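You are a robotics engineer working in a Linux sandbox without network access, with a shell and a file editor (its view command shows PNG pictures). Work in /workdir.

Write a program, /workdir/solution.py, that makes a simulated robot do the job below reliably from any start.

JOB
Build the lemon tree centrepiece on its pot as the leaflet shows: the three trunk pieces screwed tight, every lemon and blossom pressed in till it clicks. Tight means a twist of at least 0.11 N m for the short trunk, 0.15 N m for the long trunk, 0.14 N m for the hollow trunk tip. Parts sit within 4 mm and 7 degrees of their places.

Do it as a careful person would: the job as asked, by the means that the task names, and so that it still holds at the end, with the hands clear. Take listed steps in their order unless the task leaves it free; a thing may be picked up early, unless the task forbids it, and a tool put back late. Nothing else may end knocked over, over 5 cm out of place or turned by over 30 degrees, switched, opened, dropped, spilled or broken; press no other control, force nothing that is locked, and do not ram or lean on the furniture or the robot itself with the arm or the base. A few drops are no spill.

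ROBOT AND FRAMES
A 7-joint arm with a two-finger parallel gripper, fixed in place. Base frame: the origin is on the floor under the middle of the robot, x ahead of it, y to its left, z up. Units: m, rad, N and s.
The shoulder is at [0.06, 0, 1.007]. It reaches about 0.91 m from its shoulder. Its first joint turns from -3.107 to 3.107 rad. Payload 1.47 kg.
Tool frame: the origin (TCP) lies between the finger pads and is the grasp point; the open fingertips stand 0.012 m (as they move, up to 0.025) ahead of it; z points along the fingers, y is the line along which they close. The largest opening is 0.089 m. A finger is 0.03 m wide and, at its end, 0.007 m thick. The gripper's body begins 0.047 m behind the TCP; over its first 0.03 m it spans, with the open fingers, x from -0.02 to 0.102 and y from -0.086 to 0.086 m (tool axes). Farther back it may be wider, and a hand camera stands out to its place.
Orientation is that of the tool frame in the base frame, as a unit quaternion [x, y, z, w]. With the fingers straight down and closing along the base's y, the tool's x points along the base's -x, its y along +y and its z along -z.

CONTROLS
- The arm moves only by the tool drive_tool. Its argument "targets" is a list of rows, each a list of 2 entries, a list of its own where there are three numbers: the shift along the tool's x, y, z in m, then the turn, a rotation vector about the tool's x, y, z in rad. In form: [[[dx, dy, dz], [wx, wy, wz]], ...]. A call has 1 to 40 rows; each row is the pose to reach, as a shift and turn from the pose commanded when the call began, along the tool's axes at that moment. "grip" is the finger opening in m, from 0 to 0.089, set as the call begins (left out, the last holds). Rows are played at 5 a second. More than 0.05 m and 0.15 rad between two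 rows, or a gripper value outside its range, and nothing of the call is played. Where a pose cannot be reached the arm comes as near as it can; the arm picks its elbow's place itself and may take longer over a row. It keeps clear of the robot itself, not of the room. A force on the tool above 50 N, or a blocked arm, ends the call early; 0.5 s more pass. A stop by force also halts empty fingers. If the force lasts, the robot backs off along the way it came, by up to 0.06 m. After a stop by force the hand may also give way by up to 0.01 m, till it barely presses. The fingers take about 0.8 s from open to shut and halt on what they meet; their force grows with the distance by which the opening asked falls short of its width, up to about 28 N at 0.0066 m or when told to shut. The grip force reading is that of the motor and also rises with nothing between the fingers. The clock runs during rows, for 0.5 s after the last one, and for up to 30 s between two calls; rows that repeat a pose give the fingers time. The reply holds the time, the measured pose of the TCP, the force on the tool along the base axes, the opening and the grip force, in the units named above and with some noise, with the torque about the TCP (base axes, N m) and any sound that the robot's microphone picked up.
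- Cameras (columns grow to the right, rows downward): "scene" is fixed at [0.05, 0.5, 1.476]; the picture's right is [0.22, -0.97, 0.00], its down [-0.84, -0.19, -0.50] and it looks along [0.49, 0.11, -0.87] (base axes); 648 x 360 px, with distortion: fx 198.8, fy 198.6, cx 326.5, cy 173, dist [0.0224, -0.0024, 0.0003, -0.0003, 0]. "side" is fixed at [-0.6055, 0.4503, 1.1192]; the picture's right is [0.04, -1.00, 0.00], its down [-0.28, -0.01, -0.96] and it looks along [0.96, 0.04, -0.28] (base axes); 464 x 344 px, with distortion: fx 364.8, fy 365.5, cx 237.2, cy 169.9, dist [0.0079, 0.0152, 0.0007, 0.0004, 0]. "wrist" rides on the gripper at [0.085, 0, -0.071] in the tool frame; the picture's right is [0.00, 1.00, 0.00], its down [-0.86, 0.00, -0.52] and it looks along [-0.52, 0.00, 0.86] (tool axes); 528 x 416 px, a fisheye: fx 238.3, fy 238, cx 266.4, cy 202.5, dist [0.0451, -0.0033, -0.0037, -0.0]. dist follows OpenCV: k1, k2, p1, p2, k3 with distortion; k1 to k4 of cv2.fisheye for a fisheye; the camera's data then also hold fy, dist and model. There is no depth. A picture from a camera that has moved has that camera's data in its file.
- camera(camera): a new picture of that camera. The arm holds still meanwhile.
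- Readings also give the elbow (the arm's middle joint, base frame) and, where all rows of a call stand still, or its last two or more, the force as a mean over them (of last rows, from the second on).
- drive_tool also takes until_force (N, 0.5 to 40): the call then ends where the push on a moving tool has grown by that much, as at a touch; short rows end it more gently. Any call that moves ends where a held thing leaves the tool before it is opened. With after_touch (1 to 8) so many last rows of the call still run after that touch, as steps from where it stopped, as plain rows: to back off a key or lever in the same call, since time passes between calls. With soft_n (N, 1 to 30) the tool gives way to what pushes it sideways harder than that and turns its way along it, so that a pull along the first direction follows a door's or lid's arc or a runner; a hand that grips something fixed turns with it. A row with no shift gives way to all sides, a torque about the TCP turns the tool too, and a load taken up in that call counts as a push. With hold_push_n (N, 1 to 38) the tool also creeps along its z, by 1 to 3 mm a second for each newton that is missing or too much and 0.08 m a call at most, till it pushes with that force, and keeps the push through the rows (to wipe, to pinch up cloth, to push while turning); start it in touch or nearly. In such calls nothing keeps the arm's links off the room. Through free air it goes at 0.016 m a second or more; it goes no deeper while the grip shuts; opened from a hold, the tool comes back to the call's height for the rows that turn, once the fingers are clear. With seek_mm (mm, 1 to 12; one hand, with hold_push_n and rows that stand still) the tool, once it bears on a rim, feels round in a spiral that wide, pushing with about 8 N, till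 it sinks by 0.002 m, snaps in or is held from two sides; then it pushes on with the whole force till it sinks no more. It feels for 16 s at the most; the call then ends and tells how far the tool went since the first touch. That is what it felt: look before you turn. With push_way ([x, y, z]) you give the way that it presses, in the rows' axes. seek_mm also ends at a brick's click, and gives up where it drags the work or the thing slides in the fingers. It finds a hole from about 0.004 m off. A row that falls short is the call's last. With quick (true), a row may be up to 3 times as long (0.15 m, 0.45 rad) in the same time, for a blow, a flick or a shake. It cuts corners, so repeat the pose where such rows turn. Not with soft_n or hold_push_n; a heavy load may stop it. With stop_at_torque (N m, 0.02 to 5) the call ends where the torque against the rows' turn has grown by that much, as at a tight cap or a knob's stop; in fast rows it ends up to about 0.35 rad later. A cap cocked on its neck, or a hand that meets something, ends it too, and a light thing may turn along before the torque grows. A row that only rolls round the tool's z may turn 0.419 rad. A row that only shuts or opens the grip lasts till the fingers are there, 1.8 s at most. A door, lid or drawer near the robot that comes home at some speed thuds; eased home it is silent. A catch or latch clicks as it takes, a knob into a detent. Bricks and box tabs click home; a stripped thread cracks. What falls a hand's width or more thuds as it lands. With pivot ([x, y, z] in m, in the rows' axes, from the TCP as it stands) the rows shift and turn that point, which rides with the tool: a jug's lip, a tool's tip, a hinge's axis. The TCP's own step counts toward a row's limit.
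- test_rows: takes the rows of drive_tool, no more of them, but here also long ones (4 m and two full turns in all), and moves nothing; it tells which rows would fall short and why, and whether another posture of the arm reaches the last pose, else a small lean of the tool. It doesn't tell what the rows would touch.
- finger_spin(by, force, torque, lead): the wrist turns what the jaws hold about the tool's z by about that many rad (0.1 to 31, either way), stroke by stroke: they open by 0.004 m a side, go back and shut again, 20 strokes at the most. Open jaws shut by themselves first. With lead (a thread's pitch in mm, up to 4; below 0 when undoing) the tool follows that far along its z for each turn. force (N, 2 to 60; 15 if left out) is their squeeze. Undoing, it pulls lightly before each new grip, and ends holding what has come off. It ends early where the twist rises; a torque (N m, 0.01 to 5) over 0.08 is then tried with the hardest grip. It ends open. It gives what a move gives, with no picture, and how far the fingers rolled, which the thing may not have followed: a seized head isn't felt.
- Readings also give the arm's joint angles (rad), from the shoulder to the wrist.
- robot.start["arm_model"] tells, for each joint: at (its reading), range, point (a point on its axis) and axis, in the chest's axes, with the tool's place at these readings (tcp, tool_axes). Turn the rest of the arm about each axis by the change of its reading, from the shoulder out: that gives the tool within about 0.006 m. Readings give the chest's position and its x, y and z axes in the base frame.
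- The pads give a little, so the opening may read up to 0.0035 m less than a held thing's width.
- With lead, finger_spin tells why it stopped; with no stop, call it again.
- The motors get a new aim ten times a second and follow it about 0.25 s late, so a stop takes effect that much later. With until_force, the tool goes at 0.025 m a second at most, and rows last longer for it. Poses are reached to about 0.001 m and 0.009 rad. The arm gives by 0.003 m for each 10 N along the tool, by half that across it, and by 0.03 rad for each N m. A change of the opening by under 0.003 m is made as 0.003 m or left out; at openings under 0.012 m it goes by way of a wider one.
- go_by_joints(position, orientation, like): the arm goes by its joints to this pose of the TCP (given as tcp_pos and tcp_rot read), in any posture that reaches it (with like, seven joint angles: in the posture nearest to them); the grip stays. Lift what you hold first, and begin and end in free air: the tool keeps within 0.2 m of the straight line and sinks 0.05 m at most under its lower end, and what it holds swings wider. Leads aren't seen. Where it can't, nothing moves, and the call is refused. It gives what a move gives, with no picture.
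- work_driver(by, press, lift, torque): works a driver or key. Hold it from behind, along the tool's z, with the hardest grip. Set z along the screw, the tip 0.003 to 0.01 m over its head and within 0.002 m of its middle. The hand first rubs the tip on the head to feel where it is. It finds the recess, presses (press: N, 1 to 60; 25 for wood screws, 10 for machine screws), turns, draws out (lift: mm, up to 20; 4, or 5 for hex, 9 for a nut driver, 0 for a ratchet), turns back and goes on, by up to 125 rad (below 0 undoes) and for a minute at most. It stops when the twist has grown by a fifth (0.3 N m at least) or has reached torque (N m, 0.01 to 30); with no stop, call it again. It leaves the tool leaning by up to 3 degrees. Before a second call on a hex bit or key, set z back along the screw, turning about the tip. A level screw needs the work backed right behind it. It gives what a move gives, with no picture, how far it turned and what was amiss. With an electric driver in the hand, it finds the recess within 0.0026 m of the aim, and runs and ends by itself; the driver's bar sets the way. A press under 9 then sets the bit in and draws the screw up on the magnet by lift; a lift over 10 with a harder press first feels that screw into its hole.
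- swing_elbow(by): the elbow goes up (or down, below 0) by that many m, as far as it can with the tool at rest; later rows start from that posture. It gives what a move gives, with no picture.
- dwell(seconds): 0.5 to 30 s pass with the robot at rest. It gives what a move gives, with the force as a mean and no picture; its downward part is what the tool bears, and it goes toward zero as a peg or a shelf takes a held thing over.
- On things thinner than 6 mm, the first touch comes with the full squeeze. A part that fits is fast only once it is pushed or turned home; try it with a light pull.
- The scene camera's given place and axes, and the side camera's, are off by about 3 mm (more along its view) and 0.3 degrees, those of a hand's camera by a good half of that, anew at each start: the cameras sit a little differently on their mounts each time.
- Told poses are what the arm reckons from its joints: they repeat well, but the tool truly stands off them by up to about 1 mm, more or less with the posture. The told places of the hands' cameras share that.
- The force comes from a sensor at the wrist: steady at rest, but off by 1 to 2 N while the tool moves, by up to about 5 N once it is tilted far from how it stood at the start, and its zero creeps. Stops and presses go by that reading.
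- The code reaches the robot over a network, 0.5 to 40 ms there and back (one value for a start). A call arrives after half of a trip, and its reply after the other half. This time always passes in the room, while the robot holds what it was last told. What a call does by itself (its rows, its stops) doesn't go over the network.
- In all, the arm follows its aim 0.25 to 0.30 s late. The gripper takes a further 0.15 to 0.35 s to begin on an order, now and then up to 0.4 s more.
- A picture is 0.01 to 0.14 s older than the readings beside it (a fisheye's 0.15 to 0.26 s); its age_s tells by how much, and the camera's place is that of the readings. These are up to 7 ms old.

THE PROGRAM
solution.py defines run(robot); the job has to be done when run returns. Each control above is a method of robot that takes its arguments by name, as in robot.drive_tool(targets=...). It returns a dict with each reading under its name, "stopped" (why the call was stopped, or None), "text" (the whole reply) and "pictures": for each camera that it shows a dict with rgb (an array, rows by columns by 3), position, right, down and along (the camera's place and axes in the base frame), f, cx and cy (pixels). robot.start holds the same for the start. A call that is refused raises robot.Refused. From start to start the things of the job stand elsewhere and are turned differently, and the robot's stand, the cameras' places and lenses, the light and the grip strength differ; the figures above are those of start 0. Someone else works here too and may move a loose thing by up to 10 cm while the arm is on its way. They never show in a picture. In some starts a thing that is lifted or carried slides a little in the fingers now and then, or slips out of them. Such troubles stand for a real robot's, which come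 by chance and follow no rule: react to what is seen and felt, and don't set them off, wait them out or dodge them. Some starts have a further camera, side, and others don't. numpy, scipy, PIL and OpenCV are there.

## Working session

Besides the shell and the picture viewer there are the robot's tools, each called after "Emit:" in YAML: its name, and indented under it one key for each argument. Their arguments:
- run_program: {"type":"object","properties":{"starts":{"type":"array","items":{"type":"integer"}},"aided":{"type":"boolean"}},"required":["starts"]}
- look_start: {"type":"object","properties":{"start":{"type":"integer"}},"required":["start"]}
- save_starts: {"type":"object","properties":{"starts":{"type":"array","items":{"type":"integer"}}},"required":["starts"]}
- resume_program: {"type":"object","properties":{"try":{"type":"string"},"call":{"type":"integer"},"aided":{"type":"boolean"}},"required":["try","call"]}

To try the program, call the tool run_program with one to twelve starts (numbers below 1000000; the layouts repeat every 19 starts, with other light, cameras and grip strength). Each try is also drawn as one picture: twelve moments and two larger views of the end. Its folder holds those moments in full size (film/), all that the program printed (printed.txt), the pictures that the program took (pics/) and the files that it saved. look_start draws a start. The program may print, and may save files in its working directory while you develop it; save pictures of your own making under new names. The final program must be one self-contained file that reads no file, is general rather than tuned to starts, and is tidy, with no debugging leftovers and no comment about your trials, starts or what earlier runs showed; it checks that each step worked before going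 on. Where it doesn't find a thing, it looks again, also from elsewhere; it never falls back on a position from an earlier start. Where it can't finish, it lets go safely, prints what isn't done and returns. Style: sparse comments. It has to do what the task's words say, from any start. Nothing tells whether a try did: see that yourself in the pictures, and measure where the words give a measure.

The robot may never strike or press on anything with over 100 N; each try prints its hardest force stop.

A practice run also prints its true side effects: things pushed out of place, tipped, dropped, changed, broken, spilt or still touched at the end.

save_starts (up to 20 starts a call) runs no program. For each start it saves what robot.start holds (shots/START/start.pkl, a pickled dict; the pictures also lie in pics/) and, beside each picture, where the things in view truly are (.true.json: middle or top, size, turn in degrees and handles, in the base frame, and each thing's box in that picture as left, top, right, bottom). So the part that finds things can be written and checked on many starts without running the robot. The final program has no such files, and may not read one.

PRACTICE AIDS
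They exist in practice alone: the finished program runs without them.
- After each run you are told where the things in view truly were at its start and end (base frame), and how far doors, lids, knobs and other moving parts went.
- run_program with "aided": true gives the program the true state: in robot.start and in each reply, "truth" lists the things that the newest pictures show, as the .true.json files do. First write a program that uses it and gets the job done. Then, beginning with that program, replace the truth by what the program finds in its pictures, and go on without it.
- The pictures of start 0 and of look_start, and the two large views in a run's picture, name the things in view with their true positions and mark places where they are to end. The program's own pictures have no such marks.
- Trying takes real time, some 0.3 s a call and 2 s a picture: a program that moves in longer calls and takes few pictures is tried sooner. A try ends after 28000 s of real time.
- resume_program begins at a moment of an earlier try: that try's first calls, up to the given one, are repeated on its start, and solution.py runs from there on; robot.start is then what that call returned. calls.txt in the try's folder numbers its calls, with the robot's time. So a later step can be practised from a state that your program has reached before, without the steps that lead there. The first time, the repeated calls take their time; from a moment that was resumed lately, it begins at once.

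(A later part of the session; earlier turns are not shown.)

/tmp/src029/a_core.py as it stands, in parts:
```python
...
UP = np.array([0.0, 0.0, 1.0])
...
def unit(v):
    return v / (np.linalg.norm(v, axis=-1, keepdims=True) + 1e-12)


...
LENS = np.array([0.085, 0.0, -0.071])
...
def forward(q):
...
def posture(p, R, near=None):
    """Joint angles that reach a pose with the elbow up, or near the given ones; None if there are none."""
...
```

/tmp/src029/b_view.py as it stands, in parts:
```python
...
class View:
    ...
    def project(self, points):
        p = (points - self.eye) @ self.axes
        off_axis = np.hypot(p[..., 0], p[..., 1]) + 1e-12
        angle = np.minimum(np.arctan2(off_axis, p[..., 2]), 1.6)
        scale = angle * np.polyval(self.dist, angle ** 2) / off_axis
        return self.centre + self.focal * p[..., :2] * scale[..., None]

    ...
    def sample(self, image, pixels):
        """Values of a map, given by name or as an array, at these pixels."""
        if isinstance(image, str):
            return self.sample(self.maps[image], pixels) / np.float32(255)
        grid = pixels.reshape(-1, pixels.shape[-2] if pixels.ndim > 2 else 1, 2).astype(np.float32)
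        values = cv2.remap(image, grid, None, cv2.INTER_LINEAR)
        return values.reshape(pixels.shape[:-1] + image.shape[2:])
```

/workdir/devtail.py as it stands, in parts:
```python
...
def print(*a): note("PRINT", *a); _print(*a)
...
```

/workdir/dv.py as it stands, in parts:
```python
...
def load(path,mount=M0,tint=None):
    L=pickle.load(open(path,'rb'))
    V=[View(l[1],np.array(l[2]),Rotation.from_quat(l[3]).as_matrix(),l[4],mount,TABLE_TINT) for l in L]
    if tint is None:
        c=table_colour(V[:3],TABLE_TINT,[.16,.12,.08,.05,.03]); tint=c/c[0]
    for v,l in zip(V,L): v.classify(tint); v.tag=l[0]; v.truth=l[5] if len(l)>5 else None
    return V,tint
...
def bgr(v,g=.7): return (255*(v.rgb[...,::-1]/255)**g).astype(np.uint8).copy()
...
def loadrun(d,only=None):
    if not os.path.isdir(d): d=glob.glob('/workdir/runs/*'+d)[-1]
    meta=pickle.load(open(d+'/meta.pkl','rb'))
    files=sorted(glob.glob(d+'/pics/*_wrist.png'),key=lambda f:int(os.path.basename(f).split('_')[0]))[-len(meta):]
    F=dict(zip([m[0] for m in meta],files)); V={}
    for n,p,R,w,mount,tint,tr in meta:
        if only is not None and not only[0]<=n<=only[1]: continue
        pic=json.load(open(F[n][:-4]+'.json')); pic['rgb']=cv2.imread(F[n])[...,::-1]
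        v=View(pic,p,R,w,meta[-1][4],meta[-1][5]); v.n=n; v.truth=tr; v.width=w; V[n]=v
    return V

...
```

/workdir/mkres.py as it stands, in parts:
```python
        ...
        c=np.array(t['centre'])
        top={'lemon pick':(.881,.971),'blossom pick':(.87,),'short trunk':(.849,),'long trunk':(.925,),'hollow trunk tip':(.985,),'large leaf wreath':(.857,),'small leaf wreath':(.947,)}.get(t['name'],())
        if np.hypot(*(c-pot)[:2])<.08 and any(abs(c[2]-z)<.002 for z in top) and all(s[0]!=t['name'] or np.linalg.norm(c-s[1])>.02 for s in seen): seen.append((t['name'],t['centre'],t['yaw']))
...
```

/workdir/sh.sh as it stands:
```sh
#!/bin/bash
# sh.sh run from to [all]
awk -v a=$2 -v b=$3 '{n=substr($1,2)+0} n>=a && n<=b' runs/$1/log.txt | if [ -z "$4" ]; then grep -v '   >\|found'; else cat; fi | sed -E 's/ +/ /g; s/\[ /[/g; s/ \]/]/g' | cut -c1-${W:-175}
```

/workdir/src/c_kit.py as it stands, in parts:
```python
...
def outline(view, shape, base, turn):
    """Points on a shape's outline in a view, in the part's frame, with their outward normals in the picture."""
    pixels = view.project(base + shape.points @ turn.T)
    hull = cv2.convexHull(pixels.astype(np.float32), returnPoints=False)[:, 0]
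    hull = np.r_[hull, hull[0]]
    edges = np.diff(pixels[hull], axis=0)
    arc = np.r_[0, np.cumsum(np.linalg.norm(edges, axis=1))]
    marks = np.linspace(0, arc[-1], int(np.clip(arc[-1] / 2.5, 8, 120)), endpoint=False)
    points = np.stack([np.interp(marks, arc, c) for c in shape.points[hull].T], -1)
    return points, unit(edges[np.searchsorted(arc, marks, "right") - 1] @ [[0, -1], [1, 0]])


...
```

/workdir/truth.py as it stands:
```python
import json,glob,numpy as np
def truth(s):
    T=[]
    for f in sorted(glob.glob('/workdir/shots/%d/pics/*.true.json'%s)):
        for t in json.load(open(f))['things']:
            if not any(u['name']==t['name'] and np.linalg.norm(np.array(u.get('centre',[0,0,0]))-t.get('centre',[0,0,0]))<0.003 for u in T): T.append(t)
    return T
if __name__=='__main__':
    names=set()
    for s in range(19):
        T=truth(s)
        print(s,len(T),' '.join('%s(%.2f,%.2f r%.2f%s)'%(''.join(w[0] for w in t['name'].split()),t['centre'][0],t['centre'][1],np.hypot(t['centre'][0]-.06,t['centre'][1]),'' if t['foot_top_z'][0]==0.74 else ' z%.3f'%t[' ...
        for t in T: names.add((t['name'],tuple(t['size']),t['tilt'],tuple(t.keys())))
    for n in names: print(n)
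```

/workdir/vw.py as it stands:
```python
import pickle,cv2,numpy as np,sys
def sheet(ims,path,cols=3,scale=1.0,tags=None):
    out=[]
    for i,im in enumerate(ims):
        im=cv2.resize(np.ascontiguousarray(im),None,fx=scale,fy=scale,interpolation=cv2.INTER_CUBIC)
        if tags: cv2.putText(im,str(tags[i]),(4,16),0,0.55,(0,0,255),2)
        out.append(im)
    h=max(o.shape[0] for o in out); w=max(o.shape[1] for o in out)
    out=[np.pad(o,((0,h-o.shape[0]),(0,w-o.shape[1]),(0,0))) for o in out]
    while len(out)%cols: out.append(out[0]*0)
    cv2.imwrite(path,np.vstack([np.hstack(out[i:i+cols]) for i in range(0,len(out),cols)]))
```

View /workdir/v/a.png

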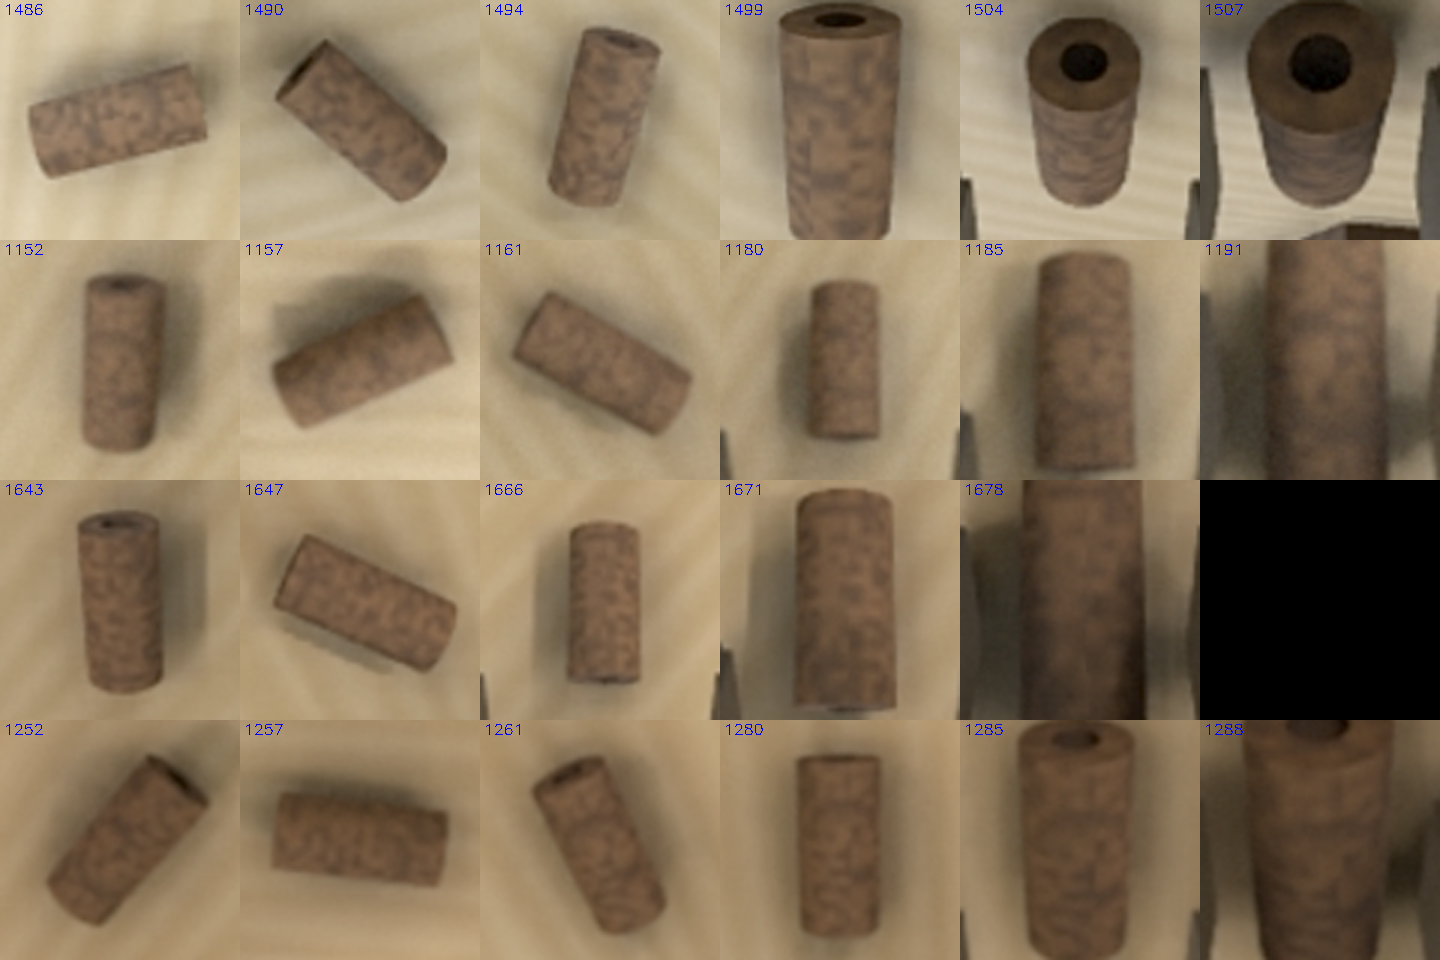

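```bash
cd /workdir; cat > t4.py <<'E'
from dv import *
import re
ims=[]
for d in ['029_start83','029_start86','029_start87','029_start92','029_start85','026_start74','026_start76','025_start64']:
    meta=pickle.load(open('runs/'+d+'/meta.pkl','rb'))
    got={0:0,180:0}
    for m in meta:
        T=[t for t in m[6] or [] if t['name']=='hollow trunk tip']
        if not T or 10<T[0]['tilt']<170: continue
        c=np.array(T[0]['centre'])+.023*UP; eye=m[1]+m[2]@LENS; k=180*(T[0]['tilt']>90)
        if np.linalg.norm(c-eye)>.19 or unit(eye-c)[2]<.6 or m[3]<.025 or got[k]>=2: continue
        v=loadrun(d,(m[0],m[0]))[m[0]]
        px=v.project(c); h=24
        if not v.sample('usable',px[None])[0]>.5: continue
        got[k]+=1
        x,y=np.clip(px,h,[528-h,416-h]).astype(int); im=cv2.resize(bgr(v)[y-h:y+h,x-h:x+h],None,fx=5,fy=5,interpolation=cv2.INTER_CUBIC)
        cv2.putText(im,'%s %d t%d'%(d[-2:],m[0],k),(3,14),0,.5,(255,0,0),1); ims.append(im)
sheet(ims,'v/a.png',6)
E
python3 t4.py
```

```text
(no output)
```

View /workdir/v/a.png

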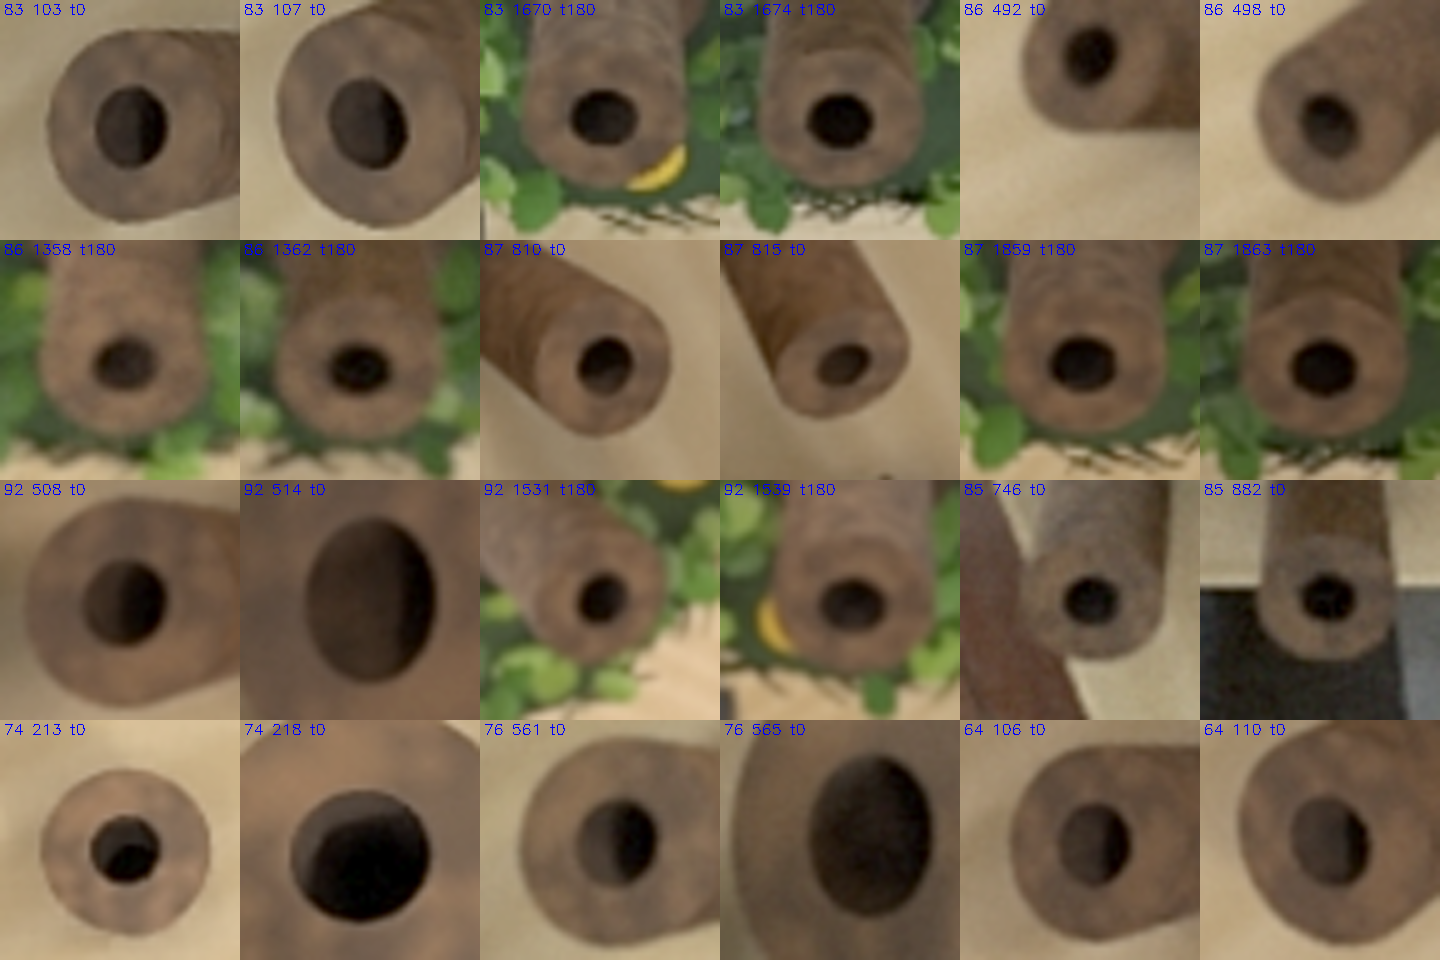

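```bash
cd /workdir; for s in 84 91; do echo == $s; grep 'CHAOS\|PRINT\|round \|detours\|shove' runs/029_start$s/log.txt | grep -v 'detours ()\|round.*\[\]$' | sed -E 's/ +/ /g; s/np.float32//g; s/array//g' | cut -c1-200 | tail -32; done
```

```text
== 84
#434 CHAOS lemon [-0.1618 0.0967 0.0891]
#439 PRINT Setback: CHAOS drop
#478 round 9 12 13 [('lemon', ([291.6, 587.8, 764.4]), (0.64))]
#507 round 16 13 13 [('lemon', ([290.4, 587.1, 767.1]), (0.78)), ('blossom', ([296.4, 637.5, 749.2]), (0.15))]
#519 round 19 13 13 [('lemon', ([290.4, 587.3, 767. ]), (0.78)), ('blossom', ([296. , 637.3, 749.5]), (0.15))]
#800 CHAOS blossom [ 0.1282 -0.0701 0.1552]
#805 PRINT Setback: CHAOS drop
#872 PRINT Setback: the blossom is not where it was
#1082 CHAOS blossom [ 0.008 -0.1533 0.192 ]
#1087 PRINT Setback: CHAOS drop
#1125 round 9 8 8 [('blossom', ([440.4, 320.3, 741. ]), (0.22))]
#1135 round 11 8 8 [('blossom', ([440.7, 321.6, 742.6]), (0.31))]
#1590 PRINT Setback: the hand was stopped on its way
#1629 round 9 2 2 [('lemon', ([379.2, 479.3, 763.8]), (0.59))]
#1839 PRINT Setback: the lemon does not go in
#2103 PRINT Setback: the lemon does not click
#2152 PRINT Setback: the small wreath is not where it was
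#2201 PRINT Setback: the small wreath is not where it was
#2264 PRINT Setback: the lemon does not click
#2327 PRINT Setback: the lemon does not click
#2327 PRINT SKIPPED lemon the lemon does not click
#2402 PRINT Not done: lemon
== 91
#318 CHAOS lemon [-0.0709 0.0902 0.1647]
#322 PRINT Setback: CHAOS drop
#360 round 9 14 14 [('lemon', ([290.6, 443.6, 772.4]), (0.53))]
#385 round 15 14 14 [('lemon', ([295. , 434. , 784.4]), (0.66))]
#1159 CHAOS lemon [0.0061 0.1253 0.3019]
#1164 PRINT Setback: CHAOS drop
#1202 round 9 3 3 [('lemon', ([472.3, 427. , 766.3]), (0.63))]
#1213 round 11 3 3 [('lemon', ([471.1, 425.8, 772.7]), (0.76))]
#1310 CHAOS lemon [-0.1256 0.1468 0.1414]
#1315 PRINT Setback: CHAOS drop
#1354 round 9 2 2 [('lemon', ([520.4, 381.5, 757.4]), (0.56))]
#1565 PRINT Setback: the lemon does not go in
#1833 CHAOS leafy lemon [-0.0509 0.1913 0.0958]
#1838 PRINT Setback: CHAOS drop
#1877 round 9 1 1 [('leafy lemon', ([433.8, 374.3, 763.3]), (0.69))]
#1882 round 10 1 1 [('leafy lemon', ([435.1, 374.4, 762.7]), (0.75))]
#2099 PRINT Setback: the leafy lemon does not go in
#2570 PRINT Setback: the leafy lemon does not go in
#2851 PRINT Setback: the leafy lemon does not go in
#3304 PRINT Setback: the leafy lemon does not go in
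#3567 PRINT Setback: the leafy lemon does not go in
#3971 PRINT Setback: the leafy lemon does not go in
#3971 PRINT SKIPPED leafy lemon the leafy lemon does not go in
#3977 PRINT Not done: leafy lemon
```

```bash
cd /workdir; for s in 85 88 90; do echo == $s; grep 'CHAOS\|PRINT\|detours\|shove' runs/029_start$s/log.txt | grep -v 'detours ()\|round.*\[\]$' | sed -E 's/ +/ /g; s/np.float32//g; s/array//g' | cut -c1-120 | tail -34; done
```

```text
== 85
#1050 CHAOS lemon [-0.1261 0.1712 0.1427]
#1055 PRINT Setback: CHAOS drop
#1314 CHAOS leafy lemon [-0.009 0.1743 0.0955]
#1319 PRINT Setback: CHAOS drop
#1370 detours ('lay',)
#1394 PRINT Setback: there is no free way
#1396 PRINT Setback: there is no free way
#1398 PRINT Setback: there is no free way
#1400 PRINT Setback: there is no free way
#1569 PRINT The lemon tree is built.
== 88
#373 CHAOS lemon [-0.1324 0.1643 0.0909]
#378 PRINT Setback: CHAOS drop
#481 PRINT Setback: the hand met something
#579 PRINT Setback: the hand met something
#739 PRINT Setback: the hand met something
#837 PRINT Setback: the hand met something
#995 PRINT Setback: the hand met something
#1096 PRINT Setback: the hand met something
#1334 CHAOS blossom [ 0.0369 -0.1238 0.202 ]
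#1339 PRINT Setback: CHAOS drop
#1572 PRINT Setback: the blossom is not where it was
#1690 CHAOS blossom [-0.1519 -0.1503 0.1291]
#1695 PRINT Setback: CHAOS drop
#2065 PRINT Setback: the hand met something
#2157 PRINT Setback: the hand met something
#2322 PRINT Setback: the hand met something
#2404 PRINT Setback: the hand met something
#2472 detours ('lay',)
#2655 PRINT Setback: the hand met something
#2733 PRINT Setback: the hand met something
#2812 PRINT Setback: the hand met something
#2876 detours ('lay',)
#2882 PRINT Setback: there is no free way
#2946 detours ('lay',)
#3176 PRINT The lemon tree is built.
== 90
#606 CHAOS blossom [ 0.0646 -0.1724 0.0951]
#610 PRINT Setback: CHAOS drop
#763 CHAOS blossom [-0.1062 -0.0764 0.1521]
#767 PRINT Setback: CHAOS drop
#1433 CHAOS leafy lemon [0.0462 0.1983 0.0911]
#1438 PRINT Setback: CHAOS drop
#1513 PRINT Setback: the hand met something
#1588 PRINT Setback: the hand met something
#1648 PRINT Setback: no leafy lemon can be reached
#1719 PRINT Setback: the hand met something
#1843 PRINT The lemon tree is built.
```

```bash
cd /workdir; W=190 ./sh.sh 029_start88 417 484 all | grep -v 'found.*[0-9] $' | tail -32; echo; W=190 ./sh.sh 029_start88 540 580 all | grep -v 'found.*[0-9] $' | tail -14
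```

```text
#455 round 18 13 13 [('lemon', array([366.7, 249.1, 768.3]), np.float32(0.77)), ('lemon', array([438.2, 233.4, 767.7]), np.float32(0.76)), ('lemon', array([427.1, -29.2, 752.5]), np.float32(
#455 found lemon [0.3667 0.2491 0.7683] 0.77 [0.9064 0.3993 -0.1378]
#455 found lemon [0.4382 0.2334 0.7677] 0.76 [-0.006 -0.9928 -0.1197]
#455 found lemon [0.4271 -0.0292 0.7525] 0.67 [-0.3171 0.9216 0.2238]
#456 > drive t817 [412.7 10.3 877.] F [-0.3 1. -0.4] Tz -0.01 w 0.0 
#457 > drive t825 [564.1 158.8 1036.9] F [-0.4 0.9 -0.4] Tz 0.01 w 0.0 
#458 > go_by t826 [563. 159.1 1036.] F [-0.3 1.1 -0.2] Tz 0.01 w 0.0 
#461 > drive t831 [563.4 160.2 1035.9] F [-0.3 1.2 -0.3] Tz 0.0 w 0.0 
#462 > go_by t832 [563.4 160.1 1036.1] F [-0.2 1. -0.2] Tz 0.01 w 0.0 
#465 > drive t837 [562.8 159.7 1037.] F [-0.4 1.1 -0.1] Tz 0.01 w 0.0 
#466 > go_by t838 [562.8 159.5 1035.9] F [-0.3 1.1 -0.3] Tz 0.01 w 0.0 
#468 measure large wreath [0.2 -0.5 0.1] [-0.1 -0.1 2.6] 0.77 [0.5628 0.1591 0.8409] | true-me [1.2 1. 1.1] tilt 0/0.1
#468 measure long trunk [-0. -0.1 -0.4] [-0.2 -0. 0.] 0.63 [0.5632 0.1595 0.87] | true-me [0.8 0.5 2.] tilt 0/0.0
#468 plan lemon [0.3667 0.2491 0.7683] score -1.13 tilt 1.57 entry 0.013
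#468 detours ()
#469 > drive 0.063 t842 [562.9 159.3 1035.9] M [-0.4 1.1 -0.3] Tz 0.0 w 0.0625 
#470 > drive t851 [472.7 294.1 889.7] F [-0.2 1. -0.7] Tz 0.03 w 0.0625 
#471 > drive t852 [464.7 298.5 881.8] F [0.1 0.8 -0.6] Tz 0.03 w 0.0625 
#472 > go_by t853 [465.3 297.7 881.4] F [-0.3 1. -0.4] Tz 0.04 w 0.0625 
#473 > drive t854 [465.5 299.1 878.4] F [-0.4 1.1 -0.4] Tz 0.03 w 0.0625 
#475 measure lemon [0.3 0. 0.3] [-5.7 9.2 0.6] 0.83 [0.367 0.2491 0.7687] | true-me [-0.5 1.1 0.8] tilt 98/98.5
#475 measure lemon [0.3 0. 0.3] [-5.7 9.2 0.6] 0.83 [0.367 0.2491 0.7687] | true-me [-0.5 1.1 0.8] tilt 98/98.5
#476 > drive t856 [408.9 282.9 828.3] F [-0.4 1. -0.6] Tz 0.03 w 0.0625 
#477 > go_by t857 [408.9 282.4 829.1] F [-0.5 0.9 -0.5] Tz 0.04 w 0.0625 
#478 > drive t858 [409.3 281.9 820.1] F [-0.6 1. -0.3] Tz 0.04 w 0.0625 
#480 measure lemon [0.1 -0.3 -0.5] [5.5 -6.8 -0.1] 0.81 [0.3672 0.2488 0.7681] | true-me [-0.7 1.4 1.1] tilt 98/98.1
#480 measure lemon [0.4 -0.1 0.5] [-9.6 11.9 -0.2] 0.85 [0.3671 0.249 0.7688] | true-me [-0.6 1.3 0.8] tilt 98/98.8
#481 > drive 6 t861 [408.6 273.7 789.6] F [0. 0.3 1.2] Tz 0.02 w 0.0625 stopped in row 4: the force on the tool changed by as much as was aske ["stopped in row 4: the force on the tool chang
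#481 PRINT Setback: the hand met something
#482 > drive t863 [407.9 273.9 829.4] F [-0.3 1. -0.6] Tz 0.03 w 0.0625 
#483 > drive t864 [407.7 273.9 861.7] F [-0.9 1.1 -0.8] Tz 0.06 w 0.0625 
#484 > drive t866 [174.9 363.5 1050.9] F [-0.2 1.1 -0.1] Tz 0.0 w 0.0625 

#568 > drive 0.063 t997 [563.4 159.3 1036.] M [-0.2 1. -0.2] Tz 0.0 w 0.0625 
#569 > drive t1002 [349. 247.1 887.3] F [-0.3 0.7 -0.3] Tz 0.03 w 0.0625 
#570 > go_by t1002 [349.7 248.3 886.4] F [-0.2 1. -0.4] Tz 0.04 w 0.0625 
#571 > drive t1003 [349.9 247.1 879.1] F [-0.3 1. -0.4] Tz 0.03 w 0.0625 
#573 measure lemon [-0.1 -0.6 0.] [-12.2 10.3 -4.5] 0.86 [0.3666 0.2484 0.7688] | true-me [-0.1 2. 1.1] tilt 98/99.1
#573 measure lemon [-0.1 -0.6 0.] [-12.2 10.3 -4.5] 0.86 [0.3666 0.2484 0.7688] | true-me [-0.1 2. 1.1] tilt 98/99.1
#574 > drive t1006 [409.6 282.1 826.9] F [-0.3 0.9 -0.8] Tz 0.04 w 0.0625 
#575 > go_by t1007 [409.5 281.3 827.4] F [-0.2 0.8 -0.5] Tz 0.03 w 0.0625 
#576 > drive t1008 [408.7 282.1 820.4] F [-0.2 1. -0.4] Tz 0.03 w 0.0625 
#578 measure lemon [-1. -0.5 -1.2] [5.4 -17.4 9.5] 0.82 [0.3656 0.2479 0.7676] | true-me [0.9 2.2 1.6] tilt 98/98.1
#578 measure lemon [-0.4 -0.9 -0.6] [-2.7 -4.3 3.5] 0.82 [0.3663 0.2482 0.7681] | true-me [0.2 1.9 1.1] tilt 98/98.2
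#579 > drive 6 t1011 [407.7 272.6 789.7] F [-0.6 0. 1.5] Tz 0.04 w 0.0625 stopped in row 4: the force on the tool changed by as much as was aske ["stopped in row 4: the force on the tool cha
#579 PRINT Setback: the hand met something
#580 > drive t1012 [407.7 272.8 829.6] F [-0.3 0.9 -0.5] Tz 0.03 w 0.0625 
```

```bash
cd /workdir; W=190 ./sh.sh 029_start90 1480 1514 all | grep -v 'found.*[0-9] $' | tail -22; echo;  W=190 ./sh.sh 029_start85 1368 1420 all | grep -v 'found.*[0-9] $' | tail -48
```

```text
#1496 > drive t2172 [513.6 209.6 1071.9] F [-0.1 0.8 0.1] Tz 0.02 w 0.0 
#1497 > go_by t2173 [513.5 209.4 1071.9] F [-0.1 0.8 0.2] Tz 0.01 w 0.0 
#1499 measure small wreath [-0.4 0.3 0.] [0. -0. -1.] 0.39 [0.5138 0.2097 0.9315] | true-me [0.2 0.3 0.5] tilt 0/0.1
#1499 measure trunk tip [0.4 0.8 0.2] [-0. 0.1 0.] 0.60 [0.514 0.2102 0.9614] | true-me [-0. -0.2 0.6] tilt 0/0.0
#1499 plan leafy lemon [0.5063 0.4182 0.7598] score -0.54 tilt 1.35 entry 0.013
#1499 detours ()
#1500 > drive 0.063 t2177 [513.5 209.4 1071.8] M [-0.1 0.8 0.1] Tz 0.01 w 0.0633 
#1501 > drive t2184 [538.6 343.8 882.2] F [-0.1 0.7 0.1] Tz 0.04 w 0.0633 
#1502 > go_by t2185 [539.2 343.3 882.] F [0.1 0.6 0.5] Tz 0.02 w 0.0633 
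#1503 > drive t2186 [539.7 343.8 875.5] F [-0.2 0.6 0.3] Tz 0.04 w 0.0633 
#1505 measure leafy lemon [-0.8 1.6 1.3] [10.9 -0.1 3.8] 0.83 [0.5055 0.4198 0.7611] 
#1505 measure leafy lemon [-0.8 1.6 1.3] [10.9 -0.1 3.8] 0.83 [0.5055 0.4198 0.7611] 
#1506 > drive t2188 [536.7 372.8 845.4] F [-0.3 0.4 -0.1] Tz 0.03 w 0.0633 
#1507 > go_by t2189 [536.7 371.5 846.6] F [0.1 0.3 0.3] Tz 0.03 w 0.0633 
#1508 > drive t2190 [536.6 372.2 832.7] F [-0.1 0.3 0.] Tz 0.02 w 0.0633 
#1510 measure leafy lemon [0.7 0.7 1.2] [22.1 3.9 -7.] 0.79 [0.5061 0.4205 0.7623] 
#1510 measure leafy lemon [-0.8 1.4 -0.6] [4.4 0.1 2.] 0.82 [0.5055 0.4196 0.7592] 
#1511 > drive 6 t2192 [536.7 372. 831.5] M [-0.2 0.6 0.2] Tz 0.04 w 0.0633 
#1512 > drive 6 t2195 [531. 384.6 796.3] M [0. 0.5 0.2] Tz 0.02 w 0.0633 ['the forearm leant on something, up to 39 N', 'hardest press of base, trunk or arm so far: 39 N']
#1513 > drive 6 t2196 [531.1 387.1 797.4] F [-0.1 0.5 0.3] Tz 0.03 w 0.0633 stopped in row 2: the arm was blocked (forearm on something outside); ['the forearm leant on something, up to 56 N
#1513 PRINT Setback: the hand met something
#1514 > drive t2198 [531.5 385.2 836.7] F [-0.2 0.6 0.2] Tz 0.03 w 0.0633 ['the forearm leant on something, up to 5 N', 'hardest press of base, trunk or arm so far: 56 N', 'stops so far: 1']

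#1376 measure leafy lemon [2.1 2.9 -0.4] [-36. -11.7 -62.4] 0.82 [0.3271 0.5972 0.7607] 
#1377 > drive t2084 [338.8 573.6 836.6] F [0.8 -0.9 0.7] Tz -0.01 w 0.0693 
#1378 > go_by t2085 [338.9 573.8 837.1] F [1. -0.9 0.5] Tz -0.02 w 0.0693 
#1379 > drive t2086 [340.3 574.2 822.] F [0.9 -0.7 0.7] Tz -0.02 w 0.0693 
#1381 measure leafy lemon [-0.6 0.5 -0.4] [-1.2 -3.2 -0.7] 0.79 [0.3265 0.5977 0.7603] 
#1381 measure leafy lemon [1.6 2.6 -1.4] [-40.6 -17.1 -60.6] 0.81 [0.3266 0.5969 0.7597] 
#1382 > drive 6 t2088 [339.6 574.1 820.4] M [1. -0.7 0.5] Tz -0.02 w 0.0693 
#1383 > drive 6 t2091 [340.7 558.9 773.5] M [0.9 -0.7 0.7] Tz -0.02 w 0.0693 
#1384 > drive 6 t2092 [341.1 560. 772.] M [1. -0.7 0.8] Tz -0.02 w 0.0693 
#1385 > drive 6 t2094 [341.5 558.4 772.3] M [0.9 -0.8 0.6] Tz -0.01 w 0.0693 
#1386 > drive 6 t2095 [341.2 560. 773.1] M [1. -0.7 0.7] Tz -0.03 w 0.0693 
#1388 measure leafy lemon [-0.1 -0.9 -0.7] [7.8 11. -0.3] 0.66 [0.3265 0.596 0.759] 
#1388 measure leafy lemon [1.6 2.2 -1.8] [-38.6 -25. -60.7] 0.69 [0.3267 0.5965 0.7593] 
#1389 > drive 6 t2097 [341.5 558.6 772.5] M [0.9 -0.7 0.6] Tz -0.02 w 0.0693 
#1390 > drive 6 t2098 [341.4 558.6 772.4] M [0.9 -0.6 0.6] Tz -0.02 w 0.0693 
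#1391 > drive 0.0 t2100 [341.2 558.6 772.5] M [0.9 -0.7 0.7] Tz -0.02 w 0.048 
#1392 > drive t2102 [338.4 575.5 828.9] F [0.7 -0.9 0.] Tz 0.0 w 0.048 
#1394 foot 21.89804
#1394 held True [-0.1 -0. -0.1] [-5.2 -1.2 3.1] 0.64 
#1394 held False [0.1 -0. -0.3] [-0.2 -2.1 2.7] 0.64 
#1394 PRINT Setback: there is no free way
#1396 > drive t2114 [338.1 577.4 869.6] F [1.1 2.6 -0.4] Tz -0.02 w 0.048 
#1396 PRINT Setback: there is no free way
#1398 > drive t2125 [337.4 576.8 879.9] F [1.4 3.1 0.5] Tz -0.01 w 0.048 ['out of reach, approached as far as the arm can: row 2 (row 2: the arm is stretched; short by 0.01 m and 0.0 rad)']
#1398 PRINT Setback: there is no free way
#1400 > drive t2136 [336.8 574.3 889.2] F [1.2 1.9 0.5] Tz -0.02 w 0.048 ['out of reach, approached as far as the arm can: row 2 (row 2: the arm is stretched; short by 0.011 m and 0.0 rad)']
#1400 PRINT Setback: there is no free way
#1402 > drive t2139 [336.3 571.5 897.5] F [1.1 -0.8 0.4] Tz -0.02 w 0.048 ['out of reach, approached as far as the arm can: row 2 (row 2: the arm is stretched; short by 0.011 m and 0.0 rad)'
#1403 > drive t2142 [310.7 517.1 1040.6] F [1.1 -0.6 0.4] Tz -0.02 w 0.048 
#1404 > drive t2146 [420.1 172.4 1149.] F [1.1 -0.6 0.2] Tz 0.04 w 0.048 
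#1405 > go_by t2148 [420.9 172.5 1149.4] F [1.2 -0.8 0.4] Tz 0.03 w 0.048 
#1406 > drive t2152 [558.6 237.6 812.9] F [1.4 -0.9 0.5] Tz -0.04 w 0.048 
#1407 > go_by t2153 [558.9 238.5 812.4] F [1.1 -0.8 0.4] Tz -0.03 w 0.048 
#1409 foot 2.4469204
#1409 held True [-0.3 -0.1 -0.1] [0.1 0. -0.] 0.38 
#1409 held False [-0.8 -0.1 0.2] [0.1 0.2 0.3] 0.43 
#1410 > drive t2155 [581.8 258.9 787.4] F [1.5 -0.8 0.7] Tz -0.05 w 0.048 
#1411 > go_by t2156 [582.1 258.7 786.6] F [1.2 -0.9 0.5] Tz -0.04 w 0.048 
#1413 foot 3.2980392
#1413 held True [-0. 0.1 0.1] [0.1 0. 0.1] 0.31 
#1413 held False [-1.4 -0.1 0.6] [0. 0.3 -6.5] 0.38 
#1414 > drive 6 t2159 [582.6 259.3 777.3] M [1.3 -0.8 0.4] Tz -0.04 w 0.048 
#1415 > drive t2160 [582.4 259.5 776.2] M [1.3 -0.9 0.4] Tz -0.03 w 0.048 
#1416 > drive t2161 [582.6 259.2 774.1] M [1.2 -0.7 0.4] Tz -0.03 w 0.048 
#1417 > drive t2162 [582.6 259.4 773.6] M [1.4 -0.7 1.2] Tz -0.03 w 0.048 
#1418 > drive t2164 [582.8 259.6 773.1] M [0.9 -0.9 3.8] Tz -0.04 w 0.048 
#1419 > drive t2165 [582.8 259.6 773.2] M [1.4 -0.8 1.4] Tz -0.03 w 0.048 
#1420 > drive 0.054 t2166 [582.8 259.6 773.1] M [1.2 -0.8 0.8] Tz -0.03 w 0.0543 
```

```bash
cd /workdir; cat > t4.py <<'E'
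from dv import *
V=loadrun('029_start88',(470,481)); W=loadrun('029_start90',(1500,1513))
sheet([bgr(v) for v in list(V.values())+list(W.values())],'v/a.png',2,1.3)
for t in V[480].truth: print(t['name'],t['centre'],t['tilt'])
v=W[1510]; p=np.array([.531,.3846,.7963]); q=posture(p,v.tool); print(q); print(forward(q)[2])
for t in W[1510].truth+W[1505].truth: print(t['name'],t['centre'],t['tilt'])
E
python3 t4.py; grep -n '^15[01][0-9]' runs/029_start90/calls.txt | cut -c1-250 | sed -n 11,14p
```

```text
large leaf wreath [0.564, 0.16, 0.857] 0
small leaf wreath [0.615, 0.382, 0.755] 0
short trunk [0.564, 0.16, 0.849] 0
long trunk [0.564, 0.16, 0.925] 0
hollow trunk tip [0.39, 0.04, 0.763] 0
lemon pick [0.642, 0.532, 0.777] 0
lemon pick [0.417, 0.004, 0.762] 76
lemon pick [0.44, 0.198, 0.764] 98
lemon pick [0.4, 0.265, 0.764] 98
lemon pick [0.367, 0.644, 0.777] 0
lemon pick [0.566, 0.518, 0.777] 0
lemon pick [0.627, 0.155, 0.881] 0
blossom pick [0.694, -0.232, 0.765] 0
blossom pick [0.386, -0.287, 0.765] 0
blossom pick [0.375, -0.015, 0.765] 0
blossom pick [0.347, 0.201, 0.765] 0
[ 0.6089  0.7785  0.      1.3969  0.2433  1.1321 -1.3589]
[[0.06   0.     1.007 ]
 [0.06   0.     1.007 ]
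 [0.2288 0.1177 1.2156]
 [0.2594 0.1391 1.1787]
 [0.5267 0.3254 1.0478]
 [0.5267 0.3254 1.0478]
 [0.5682 0.3706 0.9409]]
large leaf wreath [0.514, 0.21, 0.857] 0
small leaf wreath [0.514, 0.21, 0.947] 0
short trunk [0.514, 0.21, 0.849] 0
long trunk [0.514, 0.21, 0.925] 0
hollow trunk tip [0.514, 0.21, 0.985] 0
lemon pick [0.544, 0.242, 0.971] 0
lemon pick [0.575, 0.196, 0.881] 0
lemon pick [0.499, 0.149, 0.881] 0
lemon pick [0.452, 0.225, 0.881] 0
lemon pick [0.471, 0.219, 0.971] 0
lemon pick [0.527, 0.168, 0.971] 0
lemon pick [0.528, 0.271, 0.881] 0
blossom pick [0.55, 0.151, 0.87] 0
blossom pick [0.454, 0.174, 0.87] 0
blossom pick [0.573, 0.247, 0.87] 0
blossom pick [0.477, 0.27, 0.87] 0
large leaf wreath [0.514, 0.21, 0.857] 0
small leaf wreath [0.514, 0.21, 0.947] 0
short trunk [0.514, 0.21, 0.849] 0
long trunk [0.514, 0.21, 0.925] 0
hollow trunk tip [0.514, 0.21, 0.985] 0
lemon pick [0.544, 0.242, 0.971] 0
lemon pick [0.575, 0.196, 0.881] 0
lemon pick [0.499, 0.149, 0.881] 0
lemon pick [0.452, 0.225, 0.881] 0
lemon pick [0.471, 0.219, 0.971] 0
lemon pick [0.527, 0.168, 0.971] 0
lemon pick [0.528, 0.271, 0.881] 0
blossom pick [0.55, 0.151, 0.87] 0
blossom pick [0.454, 0.174, 0.87] 0
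blossom pick [0.573, 0.247, 0.87] 0
blossom pick [0.477, 0.27, 0.87] 0
1510:1510 2190.9 s camera
1511:1511 2192.1 s drive_tool
1512:1512 2195.3 s drive_tool
1513:1513 2196.3 s drive_tool
```

View /workdir/v/a.png

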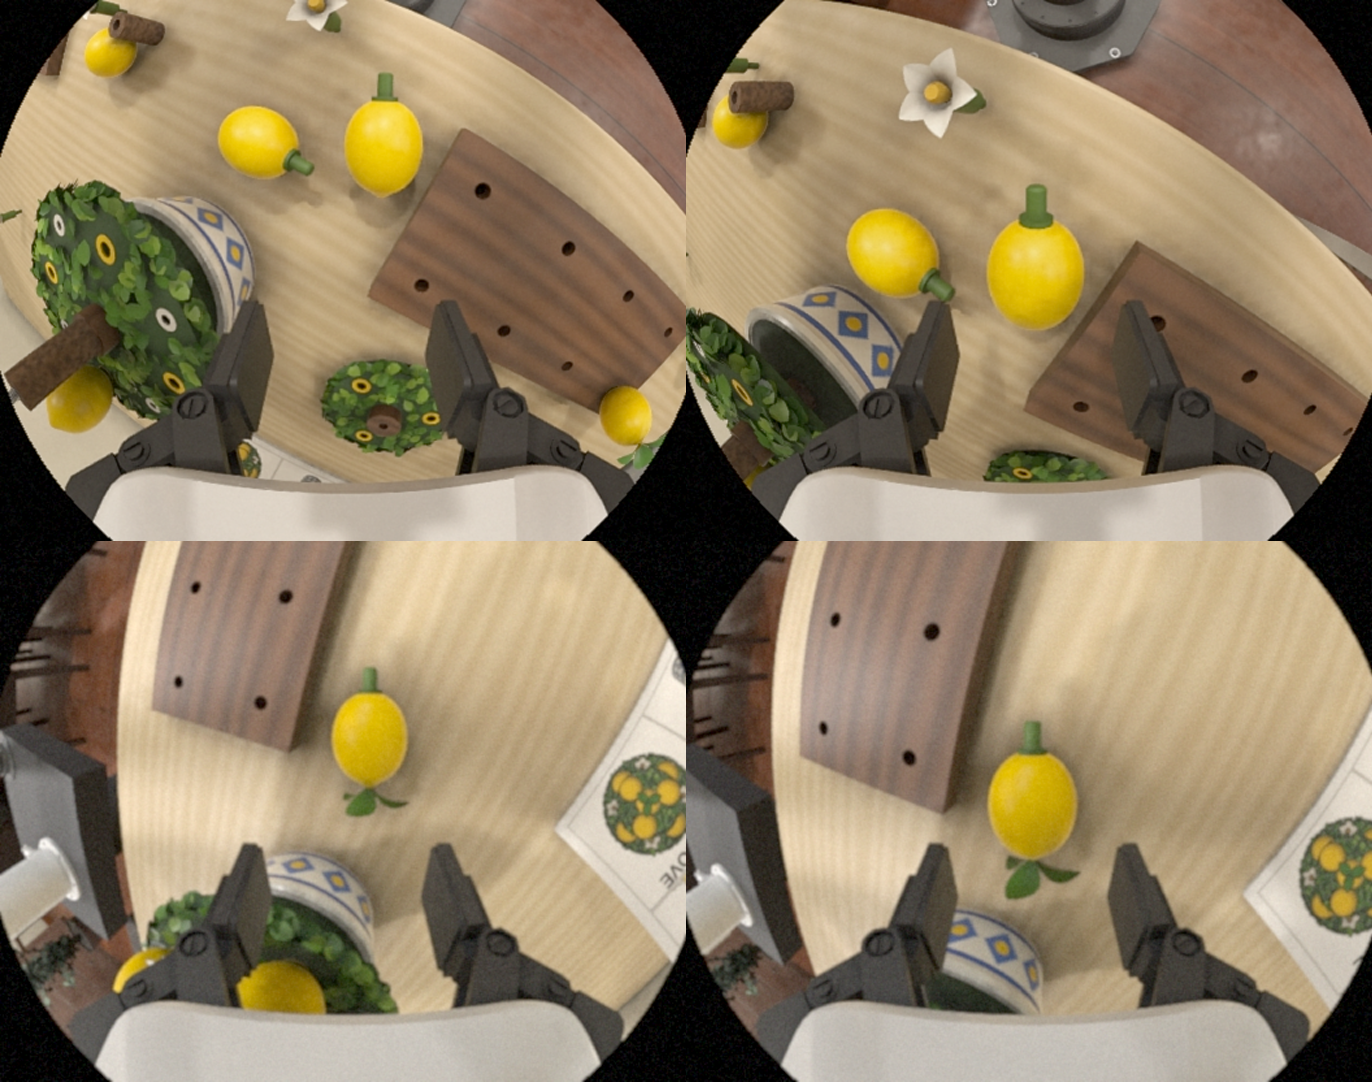

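```bash
cd /workdir; grep -c 'leant\|blocked' runs/02[1-9]*/log.txt | grep -v ':0'; grep -h 'leant\|blocked' runs/02[1-9]*/log.txt | sed -E 's/ +/ /g' | cut -c1-230 | head -20; grep -B1 'hand met some\|stopped on its way' runs/029_start88/log.txt runs/029_start84/log.txt| grep drive | sed -E 's/ +/ /g' | cut -c13-150
```

```text
runs/029_start90/log.txt:8
#1512 > drive 6 t2195 [531. 384.6 796.3] M [0. 0.5 0.2] Tz 0.02 w 0.0633 ['the forearm leant on something, up to 39 N', 'hardest press of base, trunk or arm so far: 39 N']
#1513 > drive 6 t2196 [531.1 387.1 797.4] F [-0.1 0.5 0.3] Tz 0.03 w 0.0633 stopped in row 2: the arm was blocked (forearm on something outside); ['the forearm leant on something, up to 56 N', 'hardest press of base, trunk or arm 
#1514 > drive t2198 [531.5 385.2 836.7] F [-0.2 0.6 0.2] Tz 0.03 w 0.0633 ['the forearm leant on something, up to 5 N', 'hardest press of base, trunk or arm so far: 56 N', 'stops so far: 1']
#1587 > drive 6 t2299 [513.1 383.5 788.8] M [ 0.2 1.2 -0.6] Tz -0.05 w 0.0633 ['the forearm leant on something, up to 30 N', 'hardest press of base, trunk or arm so far: 56 N', 'stops so far: 1']
#1588 > drive 6 t2300 [513.2 387.9 790.1] F [ 0.4 1.3 -0.5] Tz -0.05 w 0.0633 stopped in row 3: the arm was blocked (forearm on something outside); ['the forearm leant on something, up to 57 N', 'hardest press of base, trunk or ar
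#1589 > drive t2301 [514.2 385.4 828.1] F [ 0.2 1.3 -0.8] Tz -0.06 w 0.0633 ['the forearm leant on something, up to 8 N', 'hardest press of base, trunk or arm so far: 57 N', 'stops so far: 2']
#1719 > drive 6 t2490 [539.7 381.5 806. ] F [0.3 0.5 0. ] Tz 0.04 w 0.0633 stopped in row 6: the arm was blocked (forearm on something outside); ['the forearm leant on something, up to 59 N', 'hardest press of base, trunk or arm s
#1720 > drive t2491 [538.9 380.9 845.2] F [0.1 0.4 0.2] Tz 0.03 w 0.0633 ['the forearm leant on something, up to 5 N', 'hardest press of base, trunk or arm so far: 59 N', 'stops so far: 3']
rt88/log.txt-#481 > drive 6 t861 [408.6 273.7 789.6] F [0. 0.3 1.2] Tz 0.02 w 0.0625 stopped in row 4: the force on the tool changed by as
rt88/log.txt-#579 > drive 6 t1011 [407.7 272.6 789.7] F [-0.6 0. 1.5] Tz 0.04 w 0.0625 stopped in row 4: the force on the tool changed by 
rt88/log.txt-#739 > drive 6 t1243 [407.6 272.8 789.6] F [-0.9 0. 1.4] Tz 0.06 w 0.0633 stopped in row 4: the force on the tool changed by 
rt88/log.txt-#837 > drive 6 t1391 [407.9 273. 789.7] F [ 0.3 -0.1 0.7] Tz 0.01 w 0.0633 stopped in row 4: the force on the tool changed by
rt88/log.txt-#995 > drive 6 t1620 [408.1 273.6 789.4] F [-0.6 -0.1 1.1] Tz 0.04 w 0.0633 stopped in row 4: the force on the tool changed b
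rt88/log.txt-#1096 > drive 6 t1768 [407.4 273.1 789.5] F [-0.3 0. 1.2] Tz 0.04 w 0.0633 stopped in row 4: the force on the tool changed by
rt88/log.txt-#2065 > drive 6 t3242 [408. 273.6 789.8] F [-0.1 1.6 0.3] Tz 0.03 w 0.0625 stopped in row 4: the force on the tool changed by
rt88/log.txt-#2157 > drive 6 t3382 [407.3 273.1 789.5] F [-1. 1.3 1.6] Tz 0.08 w 0.0625 stopped in row 4: the force on the tool changed by
rt88/log.txt-#2322 > drive 6 t3624 [408. 273.5 790. ] F [-0.3 1.4 1.1] Tz 0.04 w 0.0628 stopped in row 4: the force on the tool changed by
rt88/log.txt-#2404 > drive 6 t3737 [405.4 281.4 795.7] F [-0.6 1.5 0.9] Tz 0.06 w 0.0628 stopped in row 3: the force on the tool changed b
rt88/log.txt-#2655 > drive 6 t4105 [413.2 269.8 784.3] F [-1.2 0. 2.3] Tz 0.11 w 0.0625 stopped in row 5: the force on the tool changed by
rt88/log.txt-#2733 > drive 6 t4230 [409. 268.9 782.6] F [-0.8 0.6 2.1] Tz 0.06 w 0.0625 stopped in row 5: the force on the tool changed by
rt88/log.txt-#2812 > drive 6 t4347 [420.2 279.3 792.5] F [-1. -0.1 2. ] Tz 0.11 w 0.0625 stopped in row 4: the force on the tool changed b
rt84/log.txt-#1590 > drive t2387 [323.4 551.2 862.2] F [ 2. -0.8 -0.9] Tz -0.03 w 0.0203 stopped in row 12: the held thing left the tool; 
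```

```bash
cd /workdir; cat > t4.py <<'E'
from dv import *
ims=[]
for s in (0,2,5):
    S=pickle.load(open('shots/%d/start.pkl'%s,'rb'))
    q=np.array(S['joint angles']); tcp,R,P,A=forward(q)
    for name in ('scene','side'):
        if name not in S['pictures']: continue
        c=S['pictures'][name]; ax=np.array([c['right'],c['down'],c['along']]).T
        def pr(X):
            p=(X-np.array(c['position']))@ax; return p[...,:2]/p[...,2:]*c['f']+[c['cx'],c['cy']]
        im=np.ascontiguousarray(c['rgb'][...,::-1]); w=pr(P[4]); h=70 if name=='scene' else 60; sc=300/h
        x,y=np.clip(w,h,np.array(im.shape[1::-1])-h).astype(int); im=cv2.resize(im[y-h:y+h,x-h:x+h],None,fx=sc,fy=sc,interpolation=cv2.INTER_CUBIC)
        f=lambda X:tuple(((pr(X)-[x-h,y-h]+.5)*sc).astype(int).tolist())
        cv2.line(im,f(P[3]),f(P[4]),(0,0,255),1); cv2.line(im,f(P[4]),f(P[6]),(0,0,255),1); cv2.line(im,f(tcp),f(P[6]),(0,0,255),1)
        for k in range(-5,6): cv2.circle(im,f(P[4]+.02*k*A[5]),3,(255,0,0) if k>0 else (0,160,0),-1)
        ims.append(im)
sheet(ims[:4],'v/a.png',2)
E
python3 t4.py
```

```text
(no output)
```

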